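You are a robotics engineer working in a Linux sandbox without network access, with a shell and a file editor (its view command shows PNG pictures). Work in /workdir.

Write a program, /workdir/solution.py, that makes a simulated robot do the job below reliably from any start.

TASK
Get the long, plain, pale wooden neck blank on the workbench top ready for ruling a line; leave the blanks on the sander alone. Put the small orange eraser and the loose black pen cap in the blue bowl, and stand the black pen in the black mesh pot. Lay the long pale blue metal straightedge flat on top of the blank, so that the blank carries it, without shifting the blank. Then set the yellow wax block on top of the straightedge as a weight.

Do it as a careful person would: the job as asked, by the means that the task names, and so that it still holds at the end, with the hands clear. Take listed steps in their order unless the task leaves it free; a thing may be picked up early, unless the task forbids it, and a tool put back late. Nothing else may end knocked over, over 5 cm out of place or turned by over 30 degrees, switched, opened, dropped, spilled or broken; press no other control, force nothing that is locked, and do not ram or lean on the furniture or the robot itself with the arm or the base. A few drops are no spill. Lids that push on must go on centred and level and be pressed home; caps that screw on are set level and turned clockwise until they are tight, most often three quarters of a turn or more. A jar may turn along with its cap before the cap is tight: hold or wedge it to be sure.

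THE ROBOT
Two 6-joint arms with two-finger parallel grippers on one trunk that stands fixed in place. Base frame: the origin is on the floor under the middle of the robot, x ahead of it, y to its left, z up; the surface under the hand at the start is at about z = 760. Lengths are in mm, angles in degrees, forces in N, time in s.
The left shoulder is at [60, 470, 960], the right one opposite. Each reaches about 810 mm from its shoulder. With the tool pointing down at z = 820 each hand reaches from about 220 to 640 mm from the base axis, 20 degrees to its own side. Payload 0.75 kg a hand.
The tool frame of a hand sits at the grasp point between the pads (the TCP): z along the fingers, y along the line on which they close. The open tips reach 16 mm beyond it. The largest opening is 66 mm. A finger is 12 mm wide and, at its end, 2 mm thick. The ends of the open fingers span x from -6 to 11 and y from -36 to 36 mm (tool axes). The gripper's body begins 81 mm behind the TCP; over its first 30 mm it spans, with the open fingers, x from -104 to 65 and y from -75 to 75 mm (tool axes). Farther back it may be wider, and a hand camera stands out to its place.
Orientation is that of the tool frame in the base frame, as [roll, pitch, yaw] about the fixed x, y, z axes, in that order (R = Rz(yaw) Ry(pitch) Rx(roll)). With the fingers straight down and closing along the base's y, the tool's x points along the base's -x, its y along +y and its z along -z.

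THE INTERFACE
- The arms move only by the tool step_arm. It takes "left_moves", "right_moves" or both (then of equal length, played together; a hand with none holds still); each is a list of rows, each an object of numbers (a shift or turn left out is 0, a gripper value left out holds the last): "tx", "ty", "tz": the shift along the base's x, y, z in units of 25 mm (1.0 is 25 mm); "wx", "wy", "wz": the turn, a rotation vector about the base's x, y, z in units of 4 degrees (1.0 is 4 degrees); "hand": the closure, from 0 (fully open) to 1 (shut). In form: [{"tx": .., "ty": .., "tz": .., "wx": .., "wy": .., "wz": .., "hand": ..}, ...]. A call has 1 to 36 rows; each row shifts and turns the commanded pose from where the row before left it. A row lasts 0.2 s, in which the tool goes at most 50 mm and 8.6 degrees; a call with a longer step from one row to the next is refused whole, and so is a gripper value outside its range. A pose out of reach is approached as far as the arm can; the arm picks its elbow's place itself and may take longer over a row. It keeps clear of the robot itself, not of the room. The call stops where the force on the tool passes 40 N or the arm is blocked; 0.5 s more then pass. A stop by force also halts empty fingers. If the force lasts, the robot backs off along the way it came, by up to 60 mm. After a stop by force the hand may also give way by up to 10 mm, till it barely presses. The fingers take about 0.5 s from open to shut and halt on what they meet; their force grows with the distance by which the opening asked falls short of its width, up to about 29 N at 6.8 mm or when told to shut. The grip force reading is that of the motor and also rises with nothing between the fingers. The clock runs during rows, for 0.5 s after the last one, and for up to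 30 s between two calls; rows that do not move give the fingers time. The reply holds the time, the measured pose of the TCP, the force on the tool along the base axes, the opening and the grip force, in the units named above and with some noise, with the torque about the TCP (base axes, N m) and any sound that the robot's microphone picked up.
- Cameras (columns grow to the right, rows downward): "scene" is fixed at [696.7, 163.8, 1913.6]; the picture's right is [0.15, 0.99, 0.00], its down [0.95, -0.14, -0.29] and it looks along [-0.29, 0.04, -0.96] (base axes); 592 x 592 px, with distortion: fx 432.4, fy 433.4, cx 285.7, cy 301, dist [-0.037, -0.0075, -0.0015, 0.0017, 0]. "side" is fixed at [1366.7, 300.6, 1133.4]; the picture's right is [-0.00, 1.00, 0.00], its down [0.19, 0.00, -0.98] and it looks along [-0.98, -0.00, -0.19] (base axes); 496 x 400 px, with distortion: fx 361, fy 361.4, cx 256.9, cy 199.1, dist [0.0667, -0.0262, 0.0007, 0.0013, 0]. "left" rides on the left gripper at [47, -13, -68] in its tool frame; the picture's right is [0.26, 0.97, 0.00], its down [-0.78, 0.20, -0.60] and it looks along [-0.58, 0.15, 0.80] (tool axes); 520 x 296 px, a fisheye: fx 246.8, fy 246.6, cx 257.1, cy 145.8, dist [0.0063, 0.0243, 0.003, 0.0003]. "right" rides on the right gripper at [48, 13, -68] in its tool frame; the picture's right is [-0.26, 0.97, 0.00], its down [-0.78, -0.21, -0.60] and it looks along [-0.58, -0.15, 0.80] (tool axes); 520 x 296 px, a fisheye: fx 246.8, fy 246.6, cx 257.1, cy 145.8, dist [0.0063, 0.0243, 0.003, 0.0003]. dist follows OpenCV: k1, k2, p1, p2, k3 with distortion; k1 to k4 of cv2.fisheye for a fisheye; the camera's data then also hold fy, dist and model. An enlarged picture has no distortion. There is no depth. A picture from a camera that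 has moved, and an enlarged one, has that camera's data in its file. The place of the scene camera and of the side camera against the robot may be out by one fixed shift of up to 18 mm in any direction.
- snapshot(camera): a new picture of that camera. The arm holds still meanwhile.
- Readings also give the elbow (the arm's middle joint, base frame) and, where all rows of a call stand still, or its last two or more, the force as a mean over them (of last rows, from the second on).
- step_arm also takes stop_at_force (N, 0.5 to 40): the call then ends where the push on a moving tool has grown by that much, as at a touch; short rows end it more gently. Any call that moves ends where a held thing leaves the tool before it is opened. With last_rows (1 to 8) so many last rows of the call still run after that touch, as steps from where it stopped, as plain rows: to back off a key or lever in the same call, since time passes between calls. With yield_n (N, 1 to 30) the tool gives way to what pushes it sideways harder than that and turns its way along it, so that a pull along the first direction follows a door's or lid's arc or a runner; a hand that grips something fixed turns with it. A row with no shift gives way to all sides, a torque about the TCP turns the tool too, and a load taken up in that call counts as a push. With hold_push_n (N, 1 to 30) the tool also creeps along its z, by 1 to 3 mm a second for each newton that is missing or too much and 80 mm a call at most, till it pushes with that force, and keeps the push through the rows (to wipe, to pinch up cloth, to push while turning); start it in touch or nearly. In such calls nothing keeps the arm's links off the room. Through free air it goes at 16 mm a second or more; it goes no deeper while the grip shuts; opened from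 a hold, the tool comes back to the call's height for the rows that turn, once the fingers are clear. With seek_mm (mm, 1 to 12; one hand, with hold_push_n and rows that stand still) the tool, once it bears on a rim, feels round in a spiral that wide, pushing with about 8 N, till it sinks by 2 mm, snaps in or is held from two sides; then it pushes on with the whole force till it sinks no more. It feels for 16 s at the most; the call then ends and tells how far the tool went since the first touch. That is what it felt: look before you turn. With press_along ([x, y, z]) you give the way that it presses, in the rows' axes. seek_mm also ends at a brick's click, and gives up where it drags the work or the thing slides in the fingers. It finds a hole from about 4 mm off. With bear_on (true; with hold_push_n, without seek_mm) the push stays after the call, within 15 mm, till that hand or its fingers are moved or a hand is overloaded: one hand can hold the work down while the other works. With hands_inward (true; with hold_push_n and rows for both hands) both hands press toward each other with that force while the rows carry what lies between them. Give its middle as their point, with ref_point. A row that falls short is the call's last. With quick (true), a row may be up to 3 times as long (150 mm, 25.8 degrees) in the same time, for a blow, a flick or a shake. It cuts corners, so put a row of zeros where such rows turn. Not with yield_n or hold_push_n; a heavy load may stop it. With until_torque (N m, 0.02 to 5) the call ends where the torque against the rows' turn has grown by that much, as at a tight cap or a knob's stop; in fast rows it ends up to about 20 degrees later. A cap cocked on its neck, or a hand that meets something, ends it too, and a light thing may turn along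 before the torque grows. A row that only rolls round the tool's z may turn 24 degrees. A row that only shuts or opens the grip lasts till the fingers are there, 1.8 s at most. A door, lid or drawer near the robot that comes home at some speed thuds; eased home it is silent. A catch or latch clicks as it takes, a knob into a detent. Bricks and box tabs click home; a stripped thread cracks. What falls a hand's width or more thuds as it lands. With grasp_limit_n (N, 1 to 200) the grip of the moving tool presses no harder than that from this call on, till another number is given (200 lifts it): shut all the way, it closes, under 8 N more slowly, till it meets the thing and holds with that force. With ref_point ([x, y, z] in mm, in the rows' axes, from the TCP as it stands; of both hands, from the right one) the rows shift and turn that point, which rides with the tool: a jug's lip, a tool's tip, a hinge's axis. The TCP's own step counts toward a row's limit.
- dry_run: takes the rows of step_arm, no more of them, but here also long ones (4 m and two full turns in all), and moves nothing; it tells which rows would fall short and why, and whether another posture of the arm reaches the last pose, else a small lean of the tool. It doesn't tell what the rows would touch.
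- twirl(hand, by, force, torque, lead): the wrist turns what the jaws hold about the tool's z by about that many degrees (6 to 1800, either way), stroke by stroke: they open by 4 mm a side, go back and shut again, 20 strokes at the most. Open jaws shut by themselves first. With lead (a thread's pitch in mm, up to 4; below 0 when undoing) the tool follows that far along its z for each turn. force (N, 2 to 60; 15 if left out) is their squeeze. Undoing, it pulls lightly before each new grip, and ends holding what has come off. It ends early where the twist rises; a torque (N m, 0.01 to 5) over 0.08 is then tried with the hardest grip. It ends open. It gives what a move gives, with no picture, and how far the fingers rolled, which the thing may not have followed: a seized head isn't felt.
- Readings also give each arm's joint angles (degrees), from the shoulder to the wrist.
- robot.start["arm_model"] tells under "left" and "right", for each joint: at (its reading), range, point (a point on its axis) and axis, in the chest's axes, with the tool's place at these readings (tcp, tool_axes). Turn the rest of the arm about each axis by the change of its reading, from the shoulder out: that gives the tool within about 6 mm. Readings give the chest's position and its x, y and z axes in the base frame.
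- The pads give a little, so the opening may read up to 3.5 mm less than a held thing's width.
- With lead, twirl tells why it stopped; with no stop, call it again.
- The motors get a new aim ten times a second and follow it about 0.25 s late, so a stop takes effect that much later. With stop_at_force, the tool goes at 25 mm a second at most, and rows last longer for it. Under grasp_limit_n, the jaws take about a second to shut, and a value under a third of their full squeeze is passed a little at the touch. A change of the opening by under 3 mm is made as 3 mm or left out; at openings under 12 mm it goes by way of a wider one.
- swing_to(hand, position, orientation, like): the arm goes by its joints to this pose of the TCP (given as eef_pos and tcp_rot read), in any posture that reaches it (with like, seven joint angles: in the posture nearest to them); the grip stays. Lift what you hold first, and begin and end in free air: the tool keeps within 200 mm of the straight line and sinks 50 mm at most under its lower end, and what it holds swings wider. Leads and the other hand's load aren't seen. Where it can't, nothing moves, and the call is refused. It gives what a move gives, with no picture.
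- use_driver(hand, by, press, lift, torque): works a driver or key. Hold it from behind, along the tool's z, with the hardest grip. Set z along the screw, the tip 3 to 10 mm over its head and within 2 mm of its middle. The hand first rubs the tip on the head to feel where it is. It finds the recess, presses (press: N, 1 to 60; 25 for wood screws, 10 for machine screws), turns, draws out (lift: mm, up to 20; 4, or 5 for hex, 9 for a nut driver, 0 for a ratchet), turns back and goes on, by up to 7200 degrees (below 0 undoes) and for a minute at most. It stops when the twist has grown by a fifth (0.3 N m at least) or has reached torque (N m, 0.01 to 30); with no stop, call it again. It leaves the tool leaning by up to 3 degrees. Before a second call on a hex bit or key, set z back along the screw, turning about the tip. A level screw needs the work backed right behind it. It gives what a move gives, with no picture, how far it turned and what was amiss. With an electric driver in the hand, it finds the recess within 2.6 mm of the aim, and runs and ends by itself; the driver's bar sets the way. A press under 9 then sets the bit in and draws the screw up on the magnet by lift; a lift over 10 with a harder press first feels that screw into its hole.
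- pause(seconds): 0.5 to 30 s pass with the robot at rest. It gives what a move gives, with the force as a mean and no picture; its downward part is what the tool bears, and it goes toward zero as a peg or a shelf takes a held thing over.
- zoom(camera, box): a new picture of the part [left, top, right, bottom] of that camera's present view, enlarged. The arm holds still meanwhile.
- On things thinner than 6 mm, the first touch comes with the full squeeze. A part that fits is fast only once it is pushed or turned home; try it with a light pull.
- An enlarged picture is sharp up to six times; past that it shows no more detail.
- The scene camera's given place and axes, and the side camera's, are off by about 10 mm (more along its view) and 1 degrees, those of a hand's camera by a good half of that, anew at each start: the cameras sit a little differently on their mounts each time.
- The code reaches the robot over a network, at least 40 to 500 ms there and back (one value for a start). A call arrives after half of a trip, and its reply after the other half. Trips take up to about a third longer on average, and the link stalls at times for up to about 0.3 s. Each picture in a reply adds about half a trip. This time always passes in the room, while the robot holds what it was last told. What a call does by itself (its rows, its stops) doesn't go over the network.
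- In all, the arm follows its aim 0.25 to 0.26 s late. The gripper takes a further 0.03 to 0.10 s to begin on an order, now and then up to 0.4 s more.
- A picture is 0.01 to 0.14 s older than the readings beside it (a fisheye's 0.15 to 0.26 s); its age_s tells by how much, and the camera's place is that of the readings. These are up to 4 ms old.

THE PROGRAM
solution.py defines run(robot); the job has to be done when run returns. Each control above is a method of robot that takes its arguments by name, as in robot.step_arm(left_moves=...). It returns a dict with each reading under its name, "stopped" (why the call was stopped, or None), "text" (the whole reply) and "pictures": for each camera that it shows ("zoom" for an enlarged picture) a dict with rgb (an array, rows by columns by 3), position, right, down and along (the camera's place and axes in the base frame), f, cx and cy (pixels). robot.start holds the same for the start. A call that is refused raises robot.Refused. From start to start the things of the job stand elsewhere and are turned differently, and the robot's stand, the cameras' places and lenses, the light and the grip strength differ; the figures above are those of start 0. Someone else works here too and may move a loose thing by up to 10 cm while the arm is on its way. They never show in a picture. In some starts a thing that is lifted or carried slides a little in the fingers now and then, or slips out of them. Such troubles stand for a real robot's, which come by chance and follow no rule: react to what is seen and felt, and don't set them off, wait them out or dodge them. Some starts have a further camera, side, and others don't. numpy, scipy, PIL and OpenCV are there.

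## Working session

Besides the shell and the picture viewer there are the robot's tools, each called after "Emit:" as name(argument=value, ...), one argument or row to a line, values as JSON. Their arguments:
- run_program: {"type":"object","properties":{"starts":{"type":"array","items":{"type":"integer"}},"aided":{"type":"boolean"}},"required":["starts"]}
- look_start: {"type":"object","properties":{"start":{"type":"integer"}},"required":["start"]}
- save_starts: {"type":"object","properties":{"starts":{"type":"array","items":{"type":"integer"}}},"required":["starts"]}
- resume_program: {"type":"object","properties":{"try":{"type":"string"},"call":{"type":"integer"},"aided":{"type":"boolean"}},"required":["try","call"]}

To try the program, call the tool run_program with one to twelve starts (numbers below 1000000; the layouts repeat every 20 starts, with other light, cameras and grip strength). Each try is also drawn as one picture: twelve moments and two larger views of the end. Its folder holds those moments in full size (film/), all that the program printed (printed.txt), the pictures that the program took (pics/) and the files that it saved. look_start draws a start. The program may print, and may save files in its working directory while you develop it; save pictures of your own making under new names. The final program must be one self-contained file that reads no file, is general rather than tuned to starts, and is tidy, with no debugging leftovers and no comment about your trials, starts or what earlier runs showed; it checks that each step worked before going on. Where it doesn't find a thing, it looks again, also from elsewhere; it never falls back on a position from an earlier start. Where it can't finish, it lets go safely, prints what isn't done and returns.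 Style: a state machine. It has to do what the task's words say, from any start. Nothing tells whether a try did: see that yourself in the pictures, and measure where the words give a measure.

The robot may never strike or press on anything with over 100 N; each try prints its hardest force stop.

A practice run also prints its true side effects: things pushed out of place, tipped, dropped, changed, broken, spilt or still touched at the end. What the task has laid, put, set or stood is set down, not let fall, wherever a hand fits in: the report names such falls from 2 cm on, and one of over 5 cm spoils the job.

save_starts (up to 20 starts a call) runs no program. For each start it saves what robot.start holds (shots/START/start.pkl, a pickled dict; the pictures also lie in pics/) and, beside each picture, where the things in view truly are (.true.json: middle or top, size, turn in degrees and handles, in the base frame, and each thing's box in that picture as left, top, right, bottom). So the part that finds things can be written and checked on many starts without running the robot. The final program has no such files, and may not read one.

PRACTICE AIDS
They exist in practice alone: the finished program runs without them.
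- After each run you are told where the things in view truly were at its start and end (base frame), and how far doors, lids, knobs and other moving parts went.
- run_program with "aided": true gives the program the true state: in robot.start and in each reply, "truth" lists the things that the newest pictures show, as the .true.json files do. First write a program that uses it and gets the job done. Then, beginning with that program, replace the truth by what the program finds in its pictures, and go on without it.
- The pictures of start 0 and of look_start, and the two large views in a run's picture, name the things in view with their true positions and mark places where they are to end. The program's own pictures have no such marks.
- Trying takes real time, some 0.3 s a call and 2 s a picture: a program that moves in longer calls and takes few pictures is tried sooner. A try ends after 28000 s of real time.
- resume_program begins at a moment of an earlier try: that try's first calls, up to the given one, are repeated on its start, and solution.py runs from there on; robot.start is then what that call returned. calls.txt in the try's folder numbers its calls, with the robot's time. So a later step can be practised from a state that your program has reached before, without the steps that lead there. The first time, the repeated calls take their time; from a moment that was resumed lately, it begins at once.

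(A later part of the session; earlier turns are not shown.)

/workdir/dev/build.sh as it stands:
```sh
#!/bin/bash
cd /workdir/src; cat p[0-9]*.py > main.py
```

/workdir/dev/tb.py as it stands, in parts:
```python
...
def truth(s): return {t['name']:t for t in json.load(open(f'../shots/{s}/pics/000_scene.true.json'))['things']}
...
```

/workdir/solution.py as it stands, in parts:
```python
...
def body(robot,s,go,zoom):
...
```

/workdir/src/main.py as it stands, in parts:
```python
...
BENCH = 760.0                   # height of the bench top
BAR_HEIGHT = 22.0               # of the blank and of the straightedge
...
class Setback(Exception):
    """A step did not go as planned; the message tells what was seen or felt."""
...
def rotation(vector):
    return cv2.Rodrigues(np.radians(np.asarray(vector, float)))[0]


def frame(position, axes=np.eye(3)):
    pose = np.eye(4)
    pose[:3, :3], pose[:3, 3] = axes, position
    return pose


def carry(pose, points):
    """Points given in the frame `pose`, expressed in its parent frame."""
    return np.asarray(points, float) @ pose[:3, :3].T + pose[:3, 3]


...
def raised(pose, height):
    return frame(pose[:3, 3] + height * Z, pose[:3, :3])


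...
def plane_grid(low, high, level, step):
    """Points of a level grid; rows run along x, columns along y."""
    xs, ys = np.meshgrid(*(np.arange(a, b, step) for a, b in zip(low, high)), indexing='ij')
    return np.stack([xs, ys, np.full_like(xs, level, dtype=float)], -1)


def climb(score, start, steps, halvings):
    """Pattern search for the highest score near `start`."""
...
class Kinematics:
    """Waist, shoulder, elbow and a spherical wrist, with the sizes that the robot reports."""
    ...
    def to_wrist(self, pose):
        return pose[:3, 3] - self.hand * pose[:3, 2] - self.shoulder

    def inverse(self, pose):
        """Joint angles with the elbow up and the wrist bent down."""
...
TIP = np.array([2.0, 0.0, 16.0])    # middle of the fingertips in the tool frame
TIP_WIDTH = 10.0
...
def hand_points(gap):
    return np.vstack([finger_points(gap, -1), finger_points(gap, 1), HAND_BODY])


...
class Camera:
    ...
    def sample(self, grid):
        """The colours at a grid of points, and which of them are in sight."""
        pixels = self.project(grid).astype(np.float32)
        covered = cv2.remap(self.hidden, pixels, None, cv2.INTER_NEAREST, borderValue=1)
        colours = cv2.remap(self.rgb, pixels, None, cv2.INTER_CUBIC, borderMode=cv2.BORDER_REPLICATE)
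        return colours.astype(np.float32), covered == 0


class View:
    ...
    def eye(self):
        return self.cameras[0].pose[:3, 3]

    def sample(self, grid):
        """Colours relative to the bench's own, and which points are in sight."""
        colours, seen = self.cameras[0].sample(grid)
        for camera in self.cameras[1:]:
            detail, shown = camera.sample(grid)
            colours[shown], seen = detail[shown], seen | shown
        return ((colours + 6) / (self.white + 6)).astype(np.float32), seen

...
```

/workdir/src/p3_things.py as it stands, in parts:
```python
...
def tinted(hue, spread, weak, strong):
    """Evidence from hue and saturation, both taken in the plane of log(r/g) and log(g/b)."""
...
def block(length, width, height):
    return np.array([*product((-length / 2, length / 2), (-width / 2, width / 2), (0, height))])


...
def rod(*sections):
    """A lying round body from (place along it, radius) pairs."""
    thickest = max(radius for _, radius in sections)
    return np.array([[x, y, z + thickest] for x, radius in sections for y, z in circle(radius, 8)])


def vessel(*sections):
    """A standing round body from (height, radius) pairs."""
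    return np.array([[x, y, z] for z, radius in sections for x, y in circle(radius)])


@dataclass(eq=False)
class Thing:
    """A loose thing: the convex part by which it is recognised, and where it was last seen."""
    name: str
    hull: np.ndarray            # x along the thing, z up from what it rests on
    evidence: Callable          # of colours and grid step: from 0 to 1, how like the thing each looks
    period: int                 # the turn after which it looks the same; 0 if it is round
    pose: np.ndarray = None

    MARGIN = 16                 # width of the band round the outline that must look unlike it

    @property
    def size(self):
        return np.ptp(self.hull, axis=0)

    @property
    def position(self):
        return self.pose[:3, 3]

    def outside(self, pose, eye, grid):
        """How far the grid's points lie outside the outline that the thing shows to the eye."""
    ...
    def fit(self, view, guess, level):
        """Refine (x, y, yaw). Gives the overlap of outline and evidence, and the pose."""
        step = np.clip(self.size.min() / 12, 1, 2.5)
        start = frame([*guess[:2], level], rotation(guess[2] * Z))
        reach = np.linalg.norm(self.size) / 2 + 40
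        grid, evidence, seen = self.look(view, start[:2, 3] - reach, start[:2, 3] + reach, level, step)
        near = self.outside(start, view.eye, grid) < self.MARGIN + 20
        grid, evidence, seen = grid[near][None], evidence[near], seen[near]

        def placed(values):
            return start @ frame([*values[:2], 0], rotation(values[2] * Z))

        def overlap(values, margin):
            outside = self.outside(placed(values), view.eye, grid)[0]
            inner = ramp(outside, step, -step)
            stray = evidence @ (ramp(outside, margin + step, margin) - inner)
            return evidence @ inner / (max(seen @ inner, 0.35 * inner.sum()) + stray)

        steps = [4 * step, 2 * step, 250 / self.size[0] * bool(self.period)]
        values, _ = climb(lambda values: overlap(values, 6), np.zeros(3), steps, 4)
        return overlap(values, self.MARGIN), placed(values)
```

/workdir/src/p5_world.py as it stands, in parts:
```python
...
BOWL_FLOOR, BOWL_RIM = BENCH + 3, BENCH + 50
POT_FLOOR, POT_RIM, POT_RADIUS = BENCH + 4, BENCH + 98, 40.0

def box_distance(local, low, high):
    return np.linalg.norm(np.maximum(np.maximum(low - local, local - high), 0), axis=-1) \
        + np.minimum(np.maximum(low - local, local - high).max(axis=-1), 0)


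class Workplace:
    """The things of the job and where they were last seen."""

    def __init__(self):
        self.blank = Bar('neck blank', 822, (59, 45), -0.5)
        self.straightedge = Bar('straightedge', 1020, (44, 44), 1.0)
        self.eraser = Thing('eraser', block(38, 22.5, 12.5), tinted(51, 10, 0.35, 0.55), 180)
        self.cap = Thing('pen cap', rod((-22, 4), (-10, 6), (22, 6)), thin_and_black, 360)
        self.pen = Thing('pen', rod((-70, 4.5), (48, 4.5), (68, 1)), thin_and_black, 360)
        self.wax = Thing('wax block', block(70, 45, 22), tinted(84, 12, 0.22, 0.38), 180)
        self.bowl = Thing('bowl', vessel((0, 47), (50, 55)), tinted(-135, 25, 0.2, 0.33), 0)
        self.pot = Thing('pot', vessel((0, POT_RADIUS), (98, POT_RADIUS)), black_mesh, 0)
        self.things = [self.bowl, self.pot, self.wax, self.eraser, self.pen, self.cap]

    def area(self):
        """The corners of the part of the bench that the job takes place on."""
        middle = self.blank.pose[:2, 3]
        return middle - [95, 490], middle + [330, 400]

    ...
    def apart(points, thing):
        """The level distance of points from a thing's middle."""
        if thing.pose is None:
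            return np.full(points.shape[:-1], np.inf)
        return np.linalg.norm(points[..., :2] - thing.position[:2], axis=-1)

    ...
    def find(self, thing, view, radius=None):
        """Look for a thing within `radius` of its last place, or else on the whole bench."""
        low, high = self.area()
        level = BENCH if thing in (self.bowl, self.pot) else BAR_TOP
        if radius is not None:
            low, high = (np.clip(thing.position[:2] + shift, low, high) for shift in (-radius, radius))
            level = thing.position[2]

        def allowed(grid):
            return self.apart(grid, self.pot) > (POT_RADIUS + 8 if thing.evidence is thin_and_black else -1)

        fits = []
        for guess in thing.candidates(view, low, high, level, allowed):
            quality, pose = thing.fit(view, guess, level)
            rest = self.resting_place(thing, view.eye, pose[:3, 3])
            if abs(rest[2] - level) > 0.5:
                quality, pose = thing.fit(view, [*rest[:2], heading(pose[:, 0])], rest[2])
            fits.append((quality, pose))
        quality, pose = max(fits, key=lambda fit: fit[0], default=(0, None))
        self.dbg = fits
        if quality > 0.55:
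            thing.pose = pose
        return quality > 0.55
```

```bash
cd /workdir/src; python3 - <<'E'
s=open('p3_things.py').read()
a=s.index("@dataclass(eq=False)\nclass Thing"); b=s.index("    @property\n    def size")
s=s[:a]+'''@dataclass(eq=False)
class Thing:
    """A loose thing: its shape, how it is recognised, and where it was last seen."""
    name: str
    body: np.ndarray            # convex; x along the thing, z up from what it rests on
    evidence: Callable          # of colours and grid step: from 0 to 1, how like the thing each looks
    period: int                 # the turn after which it is the same; 0 if it is round
    hull: np.ndarray = None     # the part that the evidence shows, if not the whole body
    mark: tuple = None          # a point and its colour, which tell the two ends apart
    pose: np.ndarray = None

    MARGIN = 16                 # width of the band round the outline that must look unlike it

    def __post_init__(self):
        self.hull = self.body if self.hull is None else self.hull

'''+s[b:]
s=s.replace('''        return overlap(values, self.MARGIN), placed(values)
''','''        quality = overlap(values, self.MARGIN)
        if self.mark is not None:
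            point, colour = self.mark
            patch = carry(placed(values), plane_grid((-6, -6), (7, 7), 0, 3.0) + point)
            off_colour = np.linalg.norm(np.median(view.sample(patch)[0], axis=(0, 1)) - colour)
            quality += 0.05 * (1 - min(off_colour / 0.4, 1))
        return quality, placed(values)
''')
open('p3_things.py','w').write(s)
s=open('p5_world.py').read()
a=s.index("        self.eraser = "); b=s.index("        self.things = ")
s=s[:a]+'''        self.eraser = Thing('eraser', block(62, 22, 12) + 12 * X, tinted(51, 10, 0.35, 0.55), 360,
                            hull=block(38, 22.5, 12.5), mark=((31, 0, 12), (1.05, 1.12, 1.12)))
        self.cap = Thing('pen cap', rod((-31, 3.5), (-14, 6), (13, 6), (30, 2)), thin_and_black, 360)
        self.pen = Thing('pen', rod((-70, 4.5), (48, 4.5), (70, 1)), thin_and_black, 360)
        self.wax = Thing('wax block', block(70, 45, 22), tinted(84, 12, 0.22, 0.38), 180)
        self.bowl = Thing('bowl', vessel((8, 47), (50, 55)), tinted(-135, 25, 0.2, 0.33), 0)
        self.pot = Thing('pot', vessel((0, POT_RADIUS), (98, POT_RADIUS)), black_mesh, 0)
'''+s[b:]
s=s.replace("self.wax, self.eraser, self.pen, self.cap]\n","self.wax, self.eraser, self.pen, self.cap]\n        self.pen_in_pot = False\n")
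s=s.replace("quality > 0.55","quality > 0.5")
a=s.index("def box_distance"); b=s.index("class Workplace")
s=s[:a]+'''def box_distance(points, low, high):
    beyond = np.maximum(low - points, points - high)
    return np.linalg.norm(np.maximum(beyond, 0), axis=-1) + np.minimum(beyond.max(axis=-1), 0)


def line_distance(points, start, end):
    line = np.subtract(end, start)
    share = np.clip((points - start) @ line / (line @ line), 0, 1)
    return np.linalg.norm(points - start - share[:, None] * line, axis=-1)


'''+s[b:]
s=s.rstrip('\n')+'''

    def room(self, points, moved, hollow=False):
        """The distance of each point from the nearest obstacle other than `moved`."""
        height = points[:, 2]
        bowl, pot = (np.c_[self.apart(points, thing), height] for thing in (self.bowl, self.pot))
        distances = [height - BENCH, points[:, 1] - self.area()[0][1],
                     line_distance(bowl, (46, BENCH), (54, BOWL_RIM - 1)) - 3]
        if hollow:
            distances.append(line_distance(pot, (POT_RADIUS - 2, BENCH), (POT_RADIUS - 2, POT_RIM)) - 12)
        else:
            grown = np.array([POT_RADIUS + 4, POT_RIM + 2]) + self.pen_in_pot * np.array([25, 42])
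            distances.append(box_distance(pot, -grown, grown))
        for bar in (self.blank, self.straightedge):
            if bar is not moved:
                corner = np.array([bar.length, max(bar.widths), 0]) / 2
                distances.append(box_distance(bar.local(points), -corner - 2 * BAR_HEIGHT * Z, corner))
        for thing in (self.wax, self.eraser, self.pen, self.cap):
            if thing is not moved and thing.pose is not None:
                local = (points - thing.position) @ thing.pose[:3, :3]
                distances.append(box_distance(local, thing.body.min(axis=0), thing.body.max(axis=0)) - 2)
        return np.min(distances, axis=0)


'''
open('p5_world.py','w').write(s)
E
cat > p6_plan.py <<'E'
# ---------------------------------------------------------------------------------- planning

DOWN = np.diag([-1.0, 1.0, -1.0])   # fingers straight down, closing along y
HOVER = 65.0                        # height above a grasp or set-down from which the hand looks


@dataclass
class Handling:
    """How a thing is taken between the fingers."""
    width: float
    opening: float              # of the fingers on the way down
    letting_go: float           # opening that frees it
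    tip_height: float           # of the fingertips above what the thing rests on
    force: float
    places: tuple = (0,)        # where along the thing the fingers may go
    leans: tuple = (0, 10, 20, 30)      # of the hand about the line on which the fingers close
    rolls: tuple = (0, 10)              # of the hand about the thing's length


@dataclass
class Grasp:
    handling: Handling
    place: float
    flip: float
    lean: float
    roll: float

    def tool(self, roll):
        """The tool's pose in the thing's frame."""
        axes = rotation(roll * X) @ rotation(self.lean * Y) @ rotation(self.flip * Z) @ DOWN
        dip = abs(axes[2, 0]) * TIP_WIDTH / 2 + abs(axes[2, 1]) * self.handling.opening / 2
        return frame([self.place, 0, self.handling.tip_height + dip] - axes @ TIP, axes)

    @property
    def approach(self):
        return self.tool(self.roll)

    @property
    def holding(self):
        """The pads square the thing up as they close, which takes the roll out."""
        return self.tool(0)


@dataclass
class Site:
    """Where a thing is to be set down, and how much play it has there."""
    middle: np.ndarray          # of the floor that it is to rest on
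    yaws: tuple
    play: tuple                 # first search steps for along, aside, yaw, tilt, roll and height
    aside: float = 0.0          # wanted offset from the middle, across the thing
    upright: bool = False
    hover: float = HOVER


class Planner:
    """Picks hand poses that the arm reaches easily and that keep clear of everything else."""

    def __init__(self, kinematics, workplace):
        self.kinematics = kinematics
        self.workplace = workplace

    def strain(self, tool):
        """Grows near full stretch, near a joint's stop and near a straight wrist."""
        joints = self.kinematics.inverse(tool)
        low, high = self.kinematics.limits.T
        stretch = np.linalg.norm(self.kinematics.to_wrist(tool))
        excess = np.r_[(stretch - 545) / 8, (stretch - 580) / 1.5, (28 - joints[4]) / 4,
                       (20 - np.minimum(joints - low, high - joints)) / 2]
        return (np.maximum(excess, 0)**2).sum() + (joints[5] / 150)**2

    def crowding(self, tool, gap, moved):
        """Grows as the hand nears an obstacle; parts far from the fingertips need more room."""
        points = hand_points(gap)
        wanted = 0.13 * (TIP[2] - points[:, 2])
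        return max((wanted - self.workplace.room(carry(tool, points), moved)).max(), 0)**2

    def set_down(self, thing, grasp, site):
        """The cost and the tool pose of the best way to set the held thing down."""
        middle = (thing.body.min(axis=0) + thing.body.max(axis=0)) / 2
        stance = rotation(-90 * np.sign(grasp.place) * Y) if site.upright else np.eye(3)
        holding = grasp.holding

        def resting(values):
            along, aside, yaw, tilt, roll, height = values
            axes = rotation(yaw * Z) @ rotation(tilt * Y) @ rotation(roll * X) @ stance
            depth = -((thing.body - middle) @ axes[2]).min()
            centre = site.middle + rotation(yaw * Z) @ [along, aside, depth + abs(height)]
            return frame(centre - axes @ middle, axes)

        def cost(values):
            along, aside, _, tilt, roll, height = values
            pose = resting(values)
            tool = pose @ holding
            squeeze = min(self.workplace.room(carry(pose, thing.body) + Z, thing, hollow=True).min() - 1, 0)
            wishes = np.array([along / 8, (abs(aside) - site.aside) / 5, tilt / 8, roll / 10, height / 3])
            return (wishes @ wishes + squeeze**2 + self.crowding(tool, grasp.handling.letting_go, thing)
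                    + max(self.strain(tool), self.strain(raised(tool, site.hover))))

        starts = [[0, aside, yaw, 0, 0, 0] for yaw in site.yaws for aside in {site.aside, -site.aside}]
        rough = [climb(lambda values: -cost(values), start, 2 * np.array(site.play) * [0, 0, 0, 1, 1, 0], 1)
                 for start in starts]
        best, score = max((climb(lambda values: -cost(values), start, site.play, 3)
                           for start, _ in sorted(rough, key=lambda found: -found[1])[:3]),
                          key=lambda found: found[1])
        return -score, resting(best) @ holding

    def grasp(self, thing, handling, site):
        """The grasp that costs least, counting the set-down that it leads to."""
        options = []
        for place, flip, lean, roll in product(handling.places, (0, 180), *(
                {sign * angle for angle in angles for sign in (-1, 1)}
                for angles in (handling.leans, handling.rolls))):
            grasp = Grasp(handling, place, flip, lean, roll)
            tool = thing.pose @ grasp.approach
            cost = (max(self.strain(tool), self.strain(raised(tool, HOVER))) + (lean / 20)**2 + (roll / 6)**2
                    + self.crowding(tool, handling.opening, thing))
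            options.append((cost, grasp))
        best, tried = (150, None), set()
        for cost, grasp in sorted(options, key=lambda option: option[0]):
            if cost < best[0] and (grasp.place, grasp.flip, grasp.lean) not in tried and len(tried) < 10:
                tried.add((grasp.place, grasp.flip, grasp.lean))
                best = min(best, (cost + self.set_down(thing, grasp, site)[0], grasp), key=lambda option: option[0])
        self.dbg = best[0]
        if best[1] is None:
            raise Setback(f'the hand cannot take the {thing.name} from where it lies to where it belongs')
        return best[1]


E
../dev/build.sh; cd ../dev; cat > tp.py <<'E'
from tb import *
H={'eraser':Handling(22,40,30,2.5,12,(8,)),'pen cap':Handling(12,28,20,1.5,10,(0,)),'pen':Handling(9,26,34,1.0,12,(-38,38),(10,20,30),(0,)),'wax block':Handling(45,66,60,6,15,(0,),(0,10,20),(0,8))}
def world(s):
    T=truth(s); W=Workplace(); c=lambda n:T[n]['centre']
    b=np.array(c('long neck blank'))
    W.blank.pose=frame([*b[:2],782],rotation(90*Z)); W.straightedge.pose=frame([b[0]-72,b[1]+70,782],rotation(90*Z))
    W.eraser.pose=frame(b+[-14,-119,11]); W.cap.pose=frame(b+[-6,-372,11]); W.pen.pose=frame(b+[-12,-250,11],rotation(90*Z))
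    W.wax.pose=frame([*c('wax block')[:2],760],rotation(T['wax block']['yaw']*Z)); W.bowl.pose=frame([*c('parts bowl')[:2],760]); W.pot.pose=frame([*c('pen pot')[:2],760]); return W
for s in map(int,sys.argv[1:]):
    W=world(s); K=Kinematics(pickle.load(open(f'../shots/{s}/start.pkl','rb'))); P=Planner(K,W); Y12=tuple(range(0,360,30))
    for th,site in ((W.eraser,Site(W.bowl.position+3*Z,Y12,(5,5,10,6,6,4),11)),(W.cap,Site(W.bowl.position+3*Z,Y12,(5,5,10,6,6,4),18)),(W.pen,Site(W.pot.position+4*Z,Y12,(4,4,10,6,6,0),0,True,118)),(W.wax,Site(W.blank.pose[:3,3]+[0,40,22],(90,270),(15,0,0,0,0,0)))):
        if th is W.wax: W.straightedge.pose=frame(W.blank.pose[:3,3]+[0,70,22],rotation(90*Z)); W.pen_in_pot=True; W.pen.pose=None
        t0=time.time(); g=P.grasp(th,H[th.name],site); t1=time.time()-t0; c,tool=P.set_down(th,g,site); a=th.pose@g.approach
        th.pose=tool@np.linalg.inv(g.holding)
        print(s,th.name[:6],f'{P.dbg:.0f}/{c:.0f}',(g.place,g.flip,g.lean,g.roll),f'r{np.linalg.norm(K.to_wrist(a)):.0f}',K.inverse(a)[3:].astype(int),f'-> r{np.linalg.norm(K.to_wrist(tool)):.0f}',K.inverse(tool)[3:].astype(int),'lean',int(np.degrees(np.arccos(-tool[2,2]))),'tilt',np.degrees(np.arcsin(th.pose[2,:2])).astype(int),'off',(carry(th.pose,th.body).mean(0)-site.middle).astype(int),f'crowd {P.crowding(tool,g.handling.letting_go,th)**.5:.1f} {t1:.1f}s')
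E
python3 tp.py 0 9 7 2 14
```

```text
0 eraser 3/1 (8, 0, -20, 0) r370 [-28  30  68] -> r535 [ 7 51 -1] lean 13 tilt [-7 -5] off [-4 -9 12] crowd 0.1 3.9s
0 pen ca 12/6 (0, 0, -30, -10) r531 [-33  45  87] -> r534 [-12  49   0] lean 17 tilt [-16  11] off [10 18 11] crowd 0.0 1.6s
0 pen 7/6 (38, 180, 20, 0) r432 [ 24  38 -67] -> r535 [-113   25  -49] lean 71 tilt [83 -5] off [-8  8 85] crowd 0.0 3.8s
0 wax bl 2/0 (0, 180, 0, 8) r538 [ 0 56 86] -> r361 [  0  46 -73] lean 0 tilt [0 0] off [ 0  0 11] crowd 0.0 0.0s
9 eraser 9/8 (8, 180, 10, 0) r453 [   6   61 -148] -> r545 [-5 38 -2] lean 27 tilt [-16  -5] off [ 3 11 19] crowd 0.4 4.3s
9 pen ca 28/23 (0, 0, -20, -10) r545 [-16  49  72] -> r547 [  7  39 -18] lean 26 tilt [6 1] off [-12 -13  13] crowd 4.0 2.4s
9 pen 2/1 (38, 180, 20, 0) r432 [ 24  38 -67] -> r520 [-114   29  -57] lean 71 tilt [85  4] off [ 0  0 86] crowd 0.0 3.9s
9 wax bl 0/0 (0, 0, 0, 0) r531 [ 0 63  0] -> r361 [  0  46 -73] lean 0 tilt [0 0] off [ 0  0 11] crowd 0.0 0.0s
7 eraser 5/5 (8, 0, -10, 0) r397 [-10  38  48] -> r544 [ 4 46  6] lean 19 tilt [ 9 -5] off [-6 -9 16] crowd 0.5 3.7s
7 pen ca 16/10 (0, 0, -30, -10) r531 [-33  45  87] -> r545 [-5 45 -3] lean 20 tilt [-10   5] off [ 9 15 15] crowd 1.4 2.4s
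7 pen 1/0 (38, 180, 20, 0) r432 [ 24  38 -67] -> r496 [-113   32  -50] lean 70 tilt [89  0] off [ 0  0 86] crowd 0.0 2.5s
7 wax bl 2/0 (0, 0, 20, 0) r540 [ 20  53 114] -> r387 [-20  58 -49] lean 19 tilt [0 0] off [ 0  0 11] crowd 0.0 0.0s
2 eraser 0/0 (8, 0, 0, 0) r357 [ 0 41 36] -> r516 [-6 60  0] lean 6 tilt [0 6] off [5 9 7] crowd 0.0 0.9s
2 pen ca 2/2 (0, 0, -10, 0) r526 [-10  59  66] -> r507 [ 6 54  0] lean 7 tilt [-6 -5] off [ -6 -16   9] crowd 0.4 2.3s
2 pen 1/1 (-38, 180, -10, 0) r503 [ -5  68 -31] -> r496 [  99   64 -131] lean 80 tilt [-9223372036854775808                    0] off [ 0  1 54] crowd 0.0 2.8s
2 wax bl 0/0 (0, 0, 0, 0) r428 [  0  47 -30] -> r302 [  0  41 -79] lean 0 tilt [0 0] off [ 0  0 11] crowd 0.0 0.0s
14 eraser 0/0 (8, 0, 0, 0) r426 [ 0 49 37] -> r520 [ 5 58 29] lean 6 tilt [ 0 -6] off [  0 -10   7] crowd 0.0 1.0s
14 pen ca 9/4 (0, 0, -20, -10) r545 [-16  49  72] -> r517 [-8 60 37] lean 7 tilt [-14   5] off [ 2 17  9] crowd 0.1 1.5s
14 pen 2/1 (38, 0, 10, 0) r455 [ 10  46 127] -> r506 [ 113   43 -132] lean 77 tilt [86  0] off [ 0  0 86] crowd 0.0 3.5s
14 wax bl 0/0 (0, 0, 0, 0) r511 [ 0 59 12] -> r361 [  0  46 -73] lean 0 tilt [0 0] off [ 0  0 11] crowd 0.0 0.0s/workdir/dev/tp.py:15: RuntimeWarning: invalid value encountered in arcsin
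  print(s,th.name[:6],f'{P.dbg:.0f}/{c:.0f}',(g.place,g.flip,g.lean,g.roll),f'r{np.linalg.norm(K.to_wrist(a)):.0f}',K.inverse(a)[3:].astype(int),f'-> r{np.linalg.norm(K.to_wrist(tool)):.0f}',K.inverse(tool)[3:].astype(int),'lean',int(np.degrees(np.arccos(-tool[2,2]))),'tilt',np.degrees(np.arcsin(th.pose[2,:2])).astype(int),'off',(carry(th.pose,th.body).mean(0)-site.middle).astype(int),f'crowd {P.crowding(tool,g.handling.letting_go,th)**.5:.1f} {t1:.1f}s')
/workdir/dev/tp.py:15: RuntimeWarning: invalid value encountered in cast
  print(s,th.name[:6],f'{P.dbg:.0f}/{c:.0f}',(g.place,g.flip,g.lean,g.roll),f'r{np.linalg.norm(K.to_wrist(a)):.0f}',K.inverse(a)[3:].astype(int),f'-> r{np.linalg.norm(K.to_wrist(tool)):.0f}',K.inverse(tool)[3:].astype(int),'lean',int(np.degrees(np.arccos(-tool[2,2]))),'tilt',np.degrees(np.arcsin(th.pose[2,:2])).astype(int),'off',(carry(th.pose,th.body).mean(0)-site.middle).astype(int),f'crowd {P.crowding(tool,g.handling.letting_go,th)**.5:.1f} {t1:.1f}s')
```

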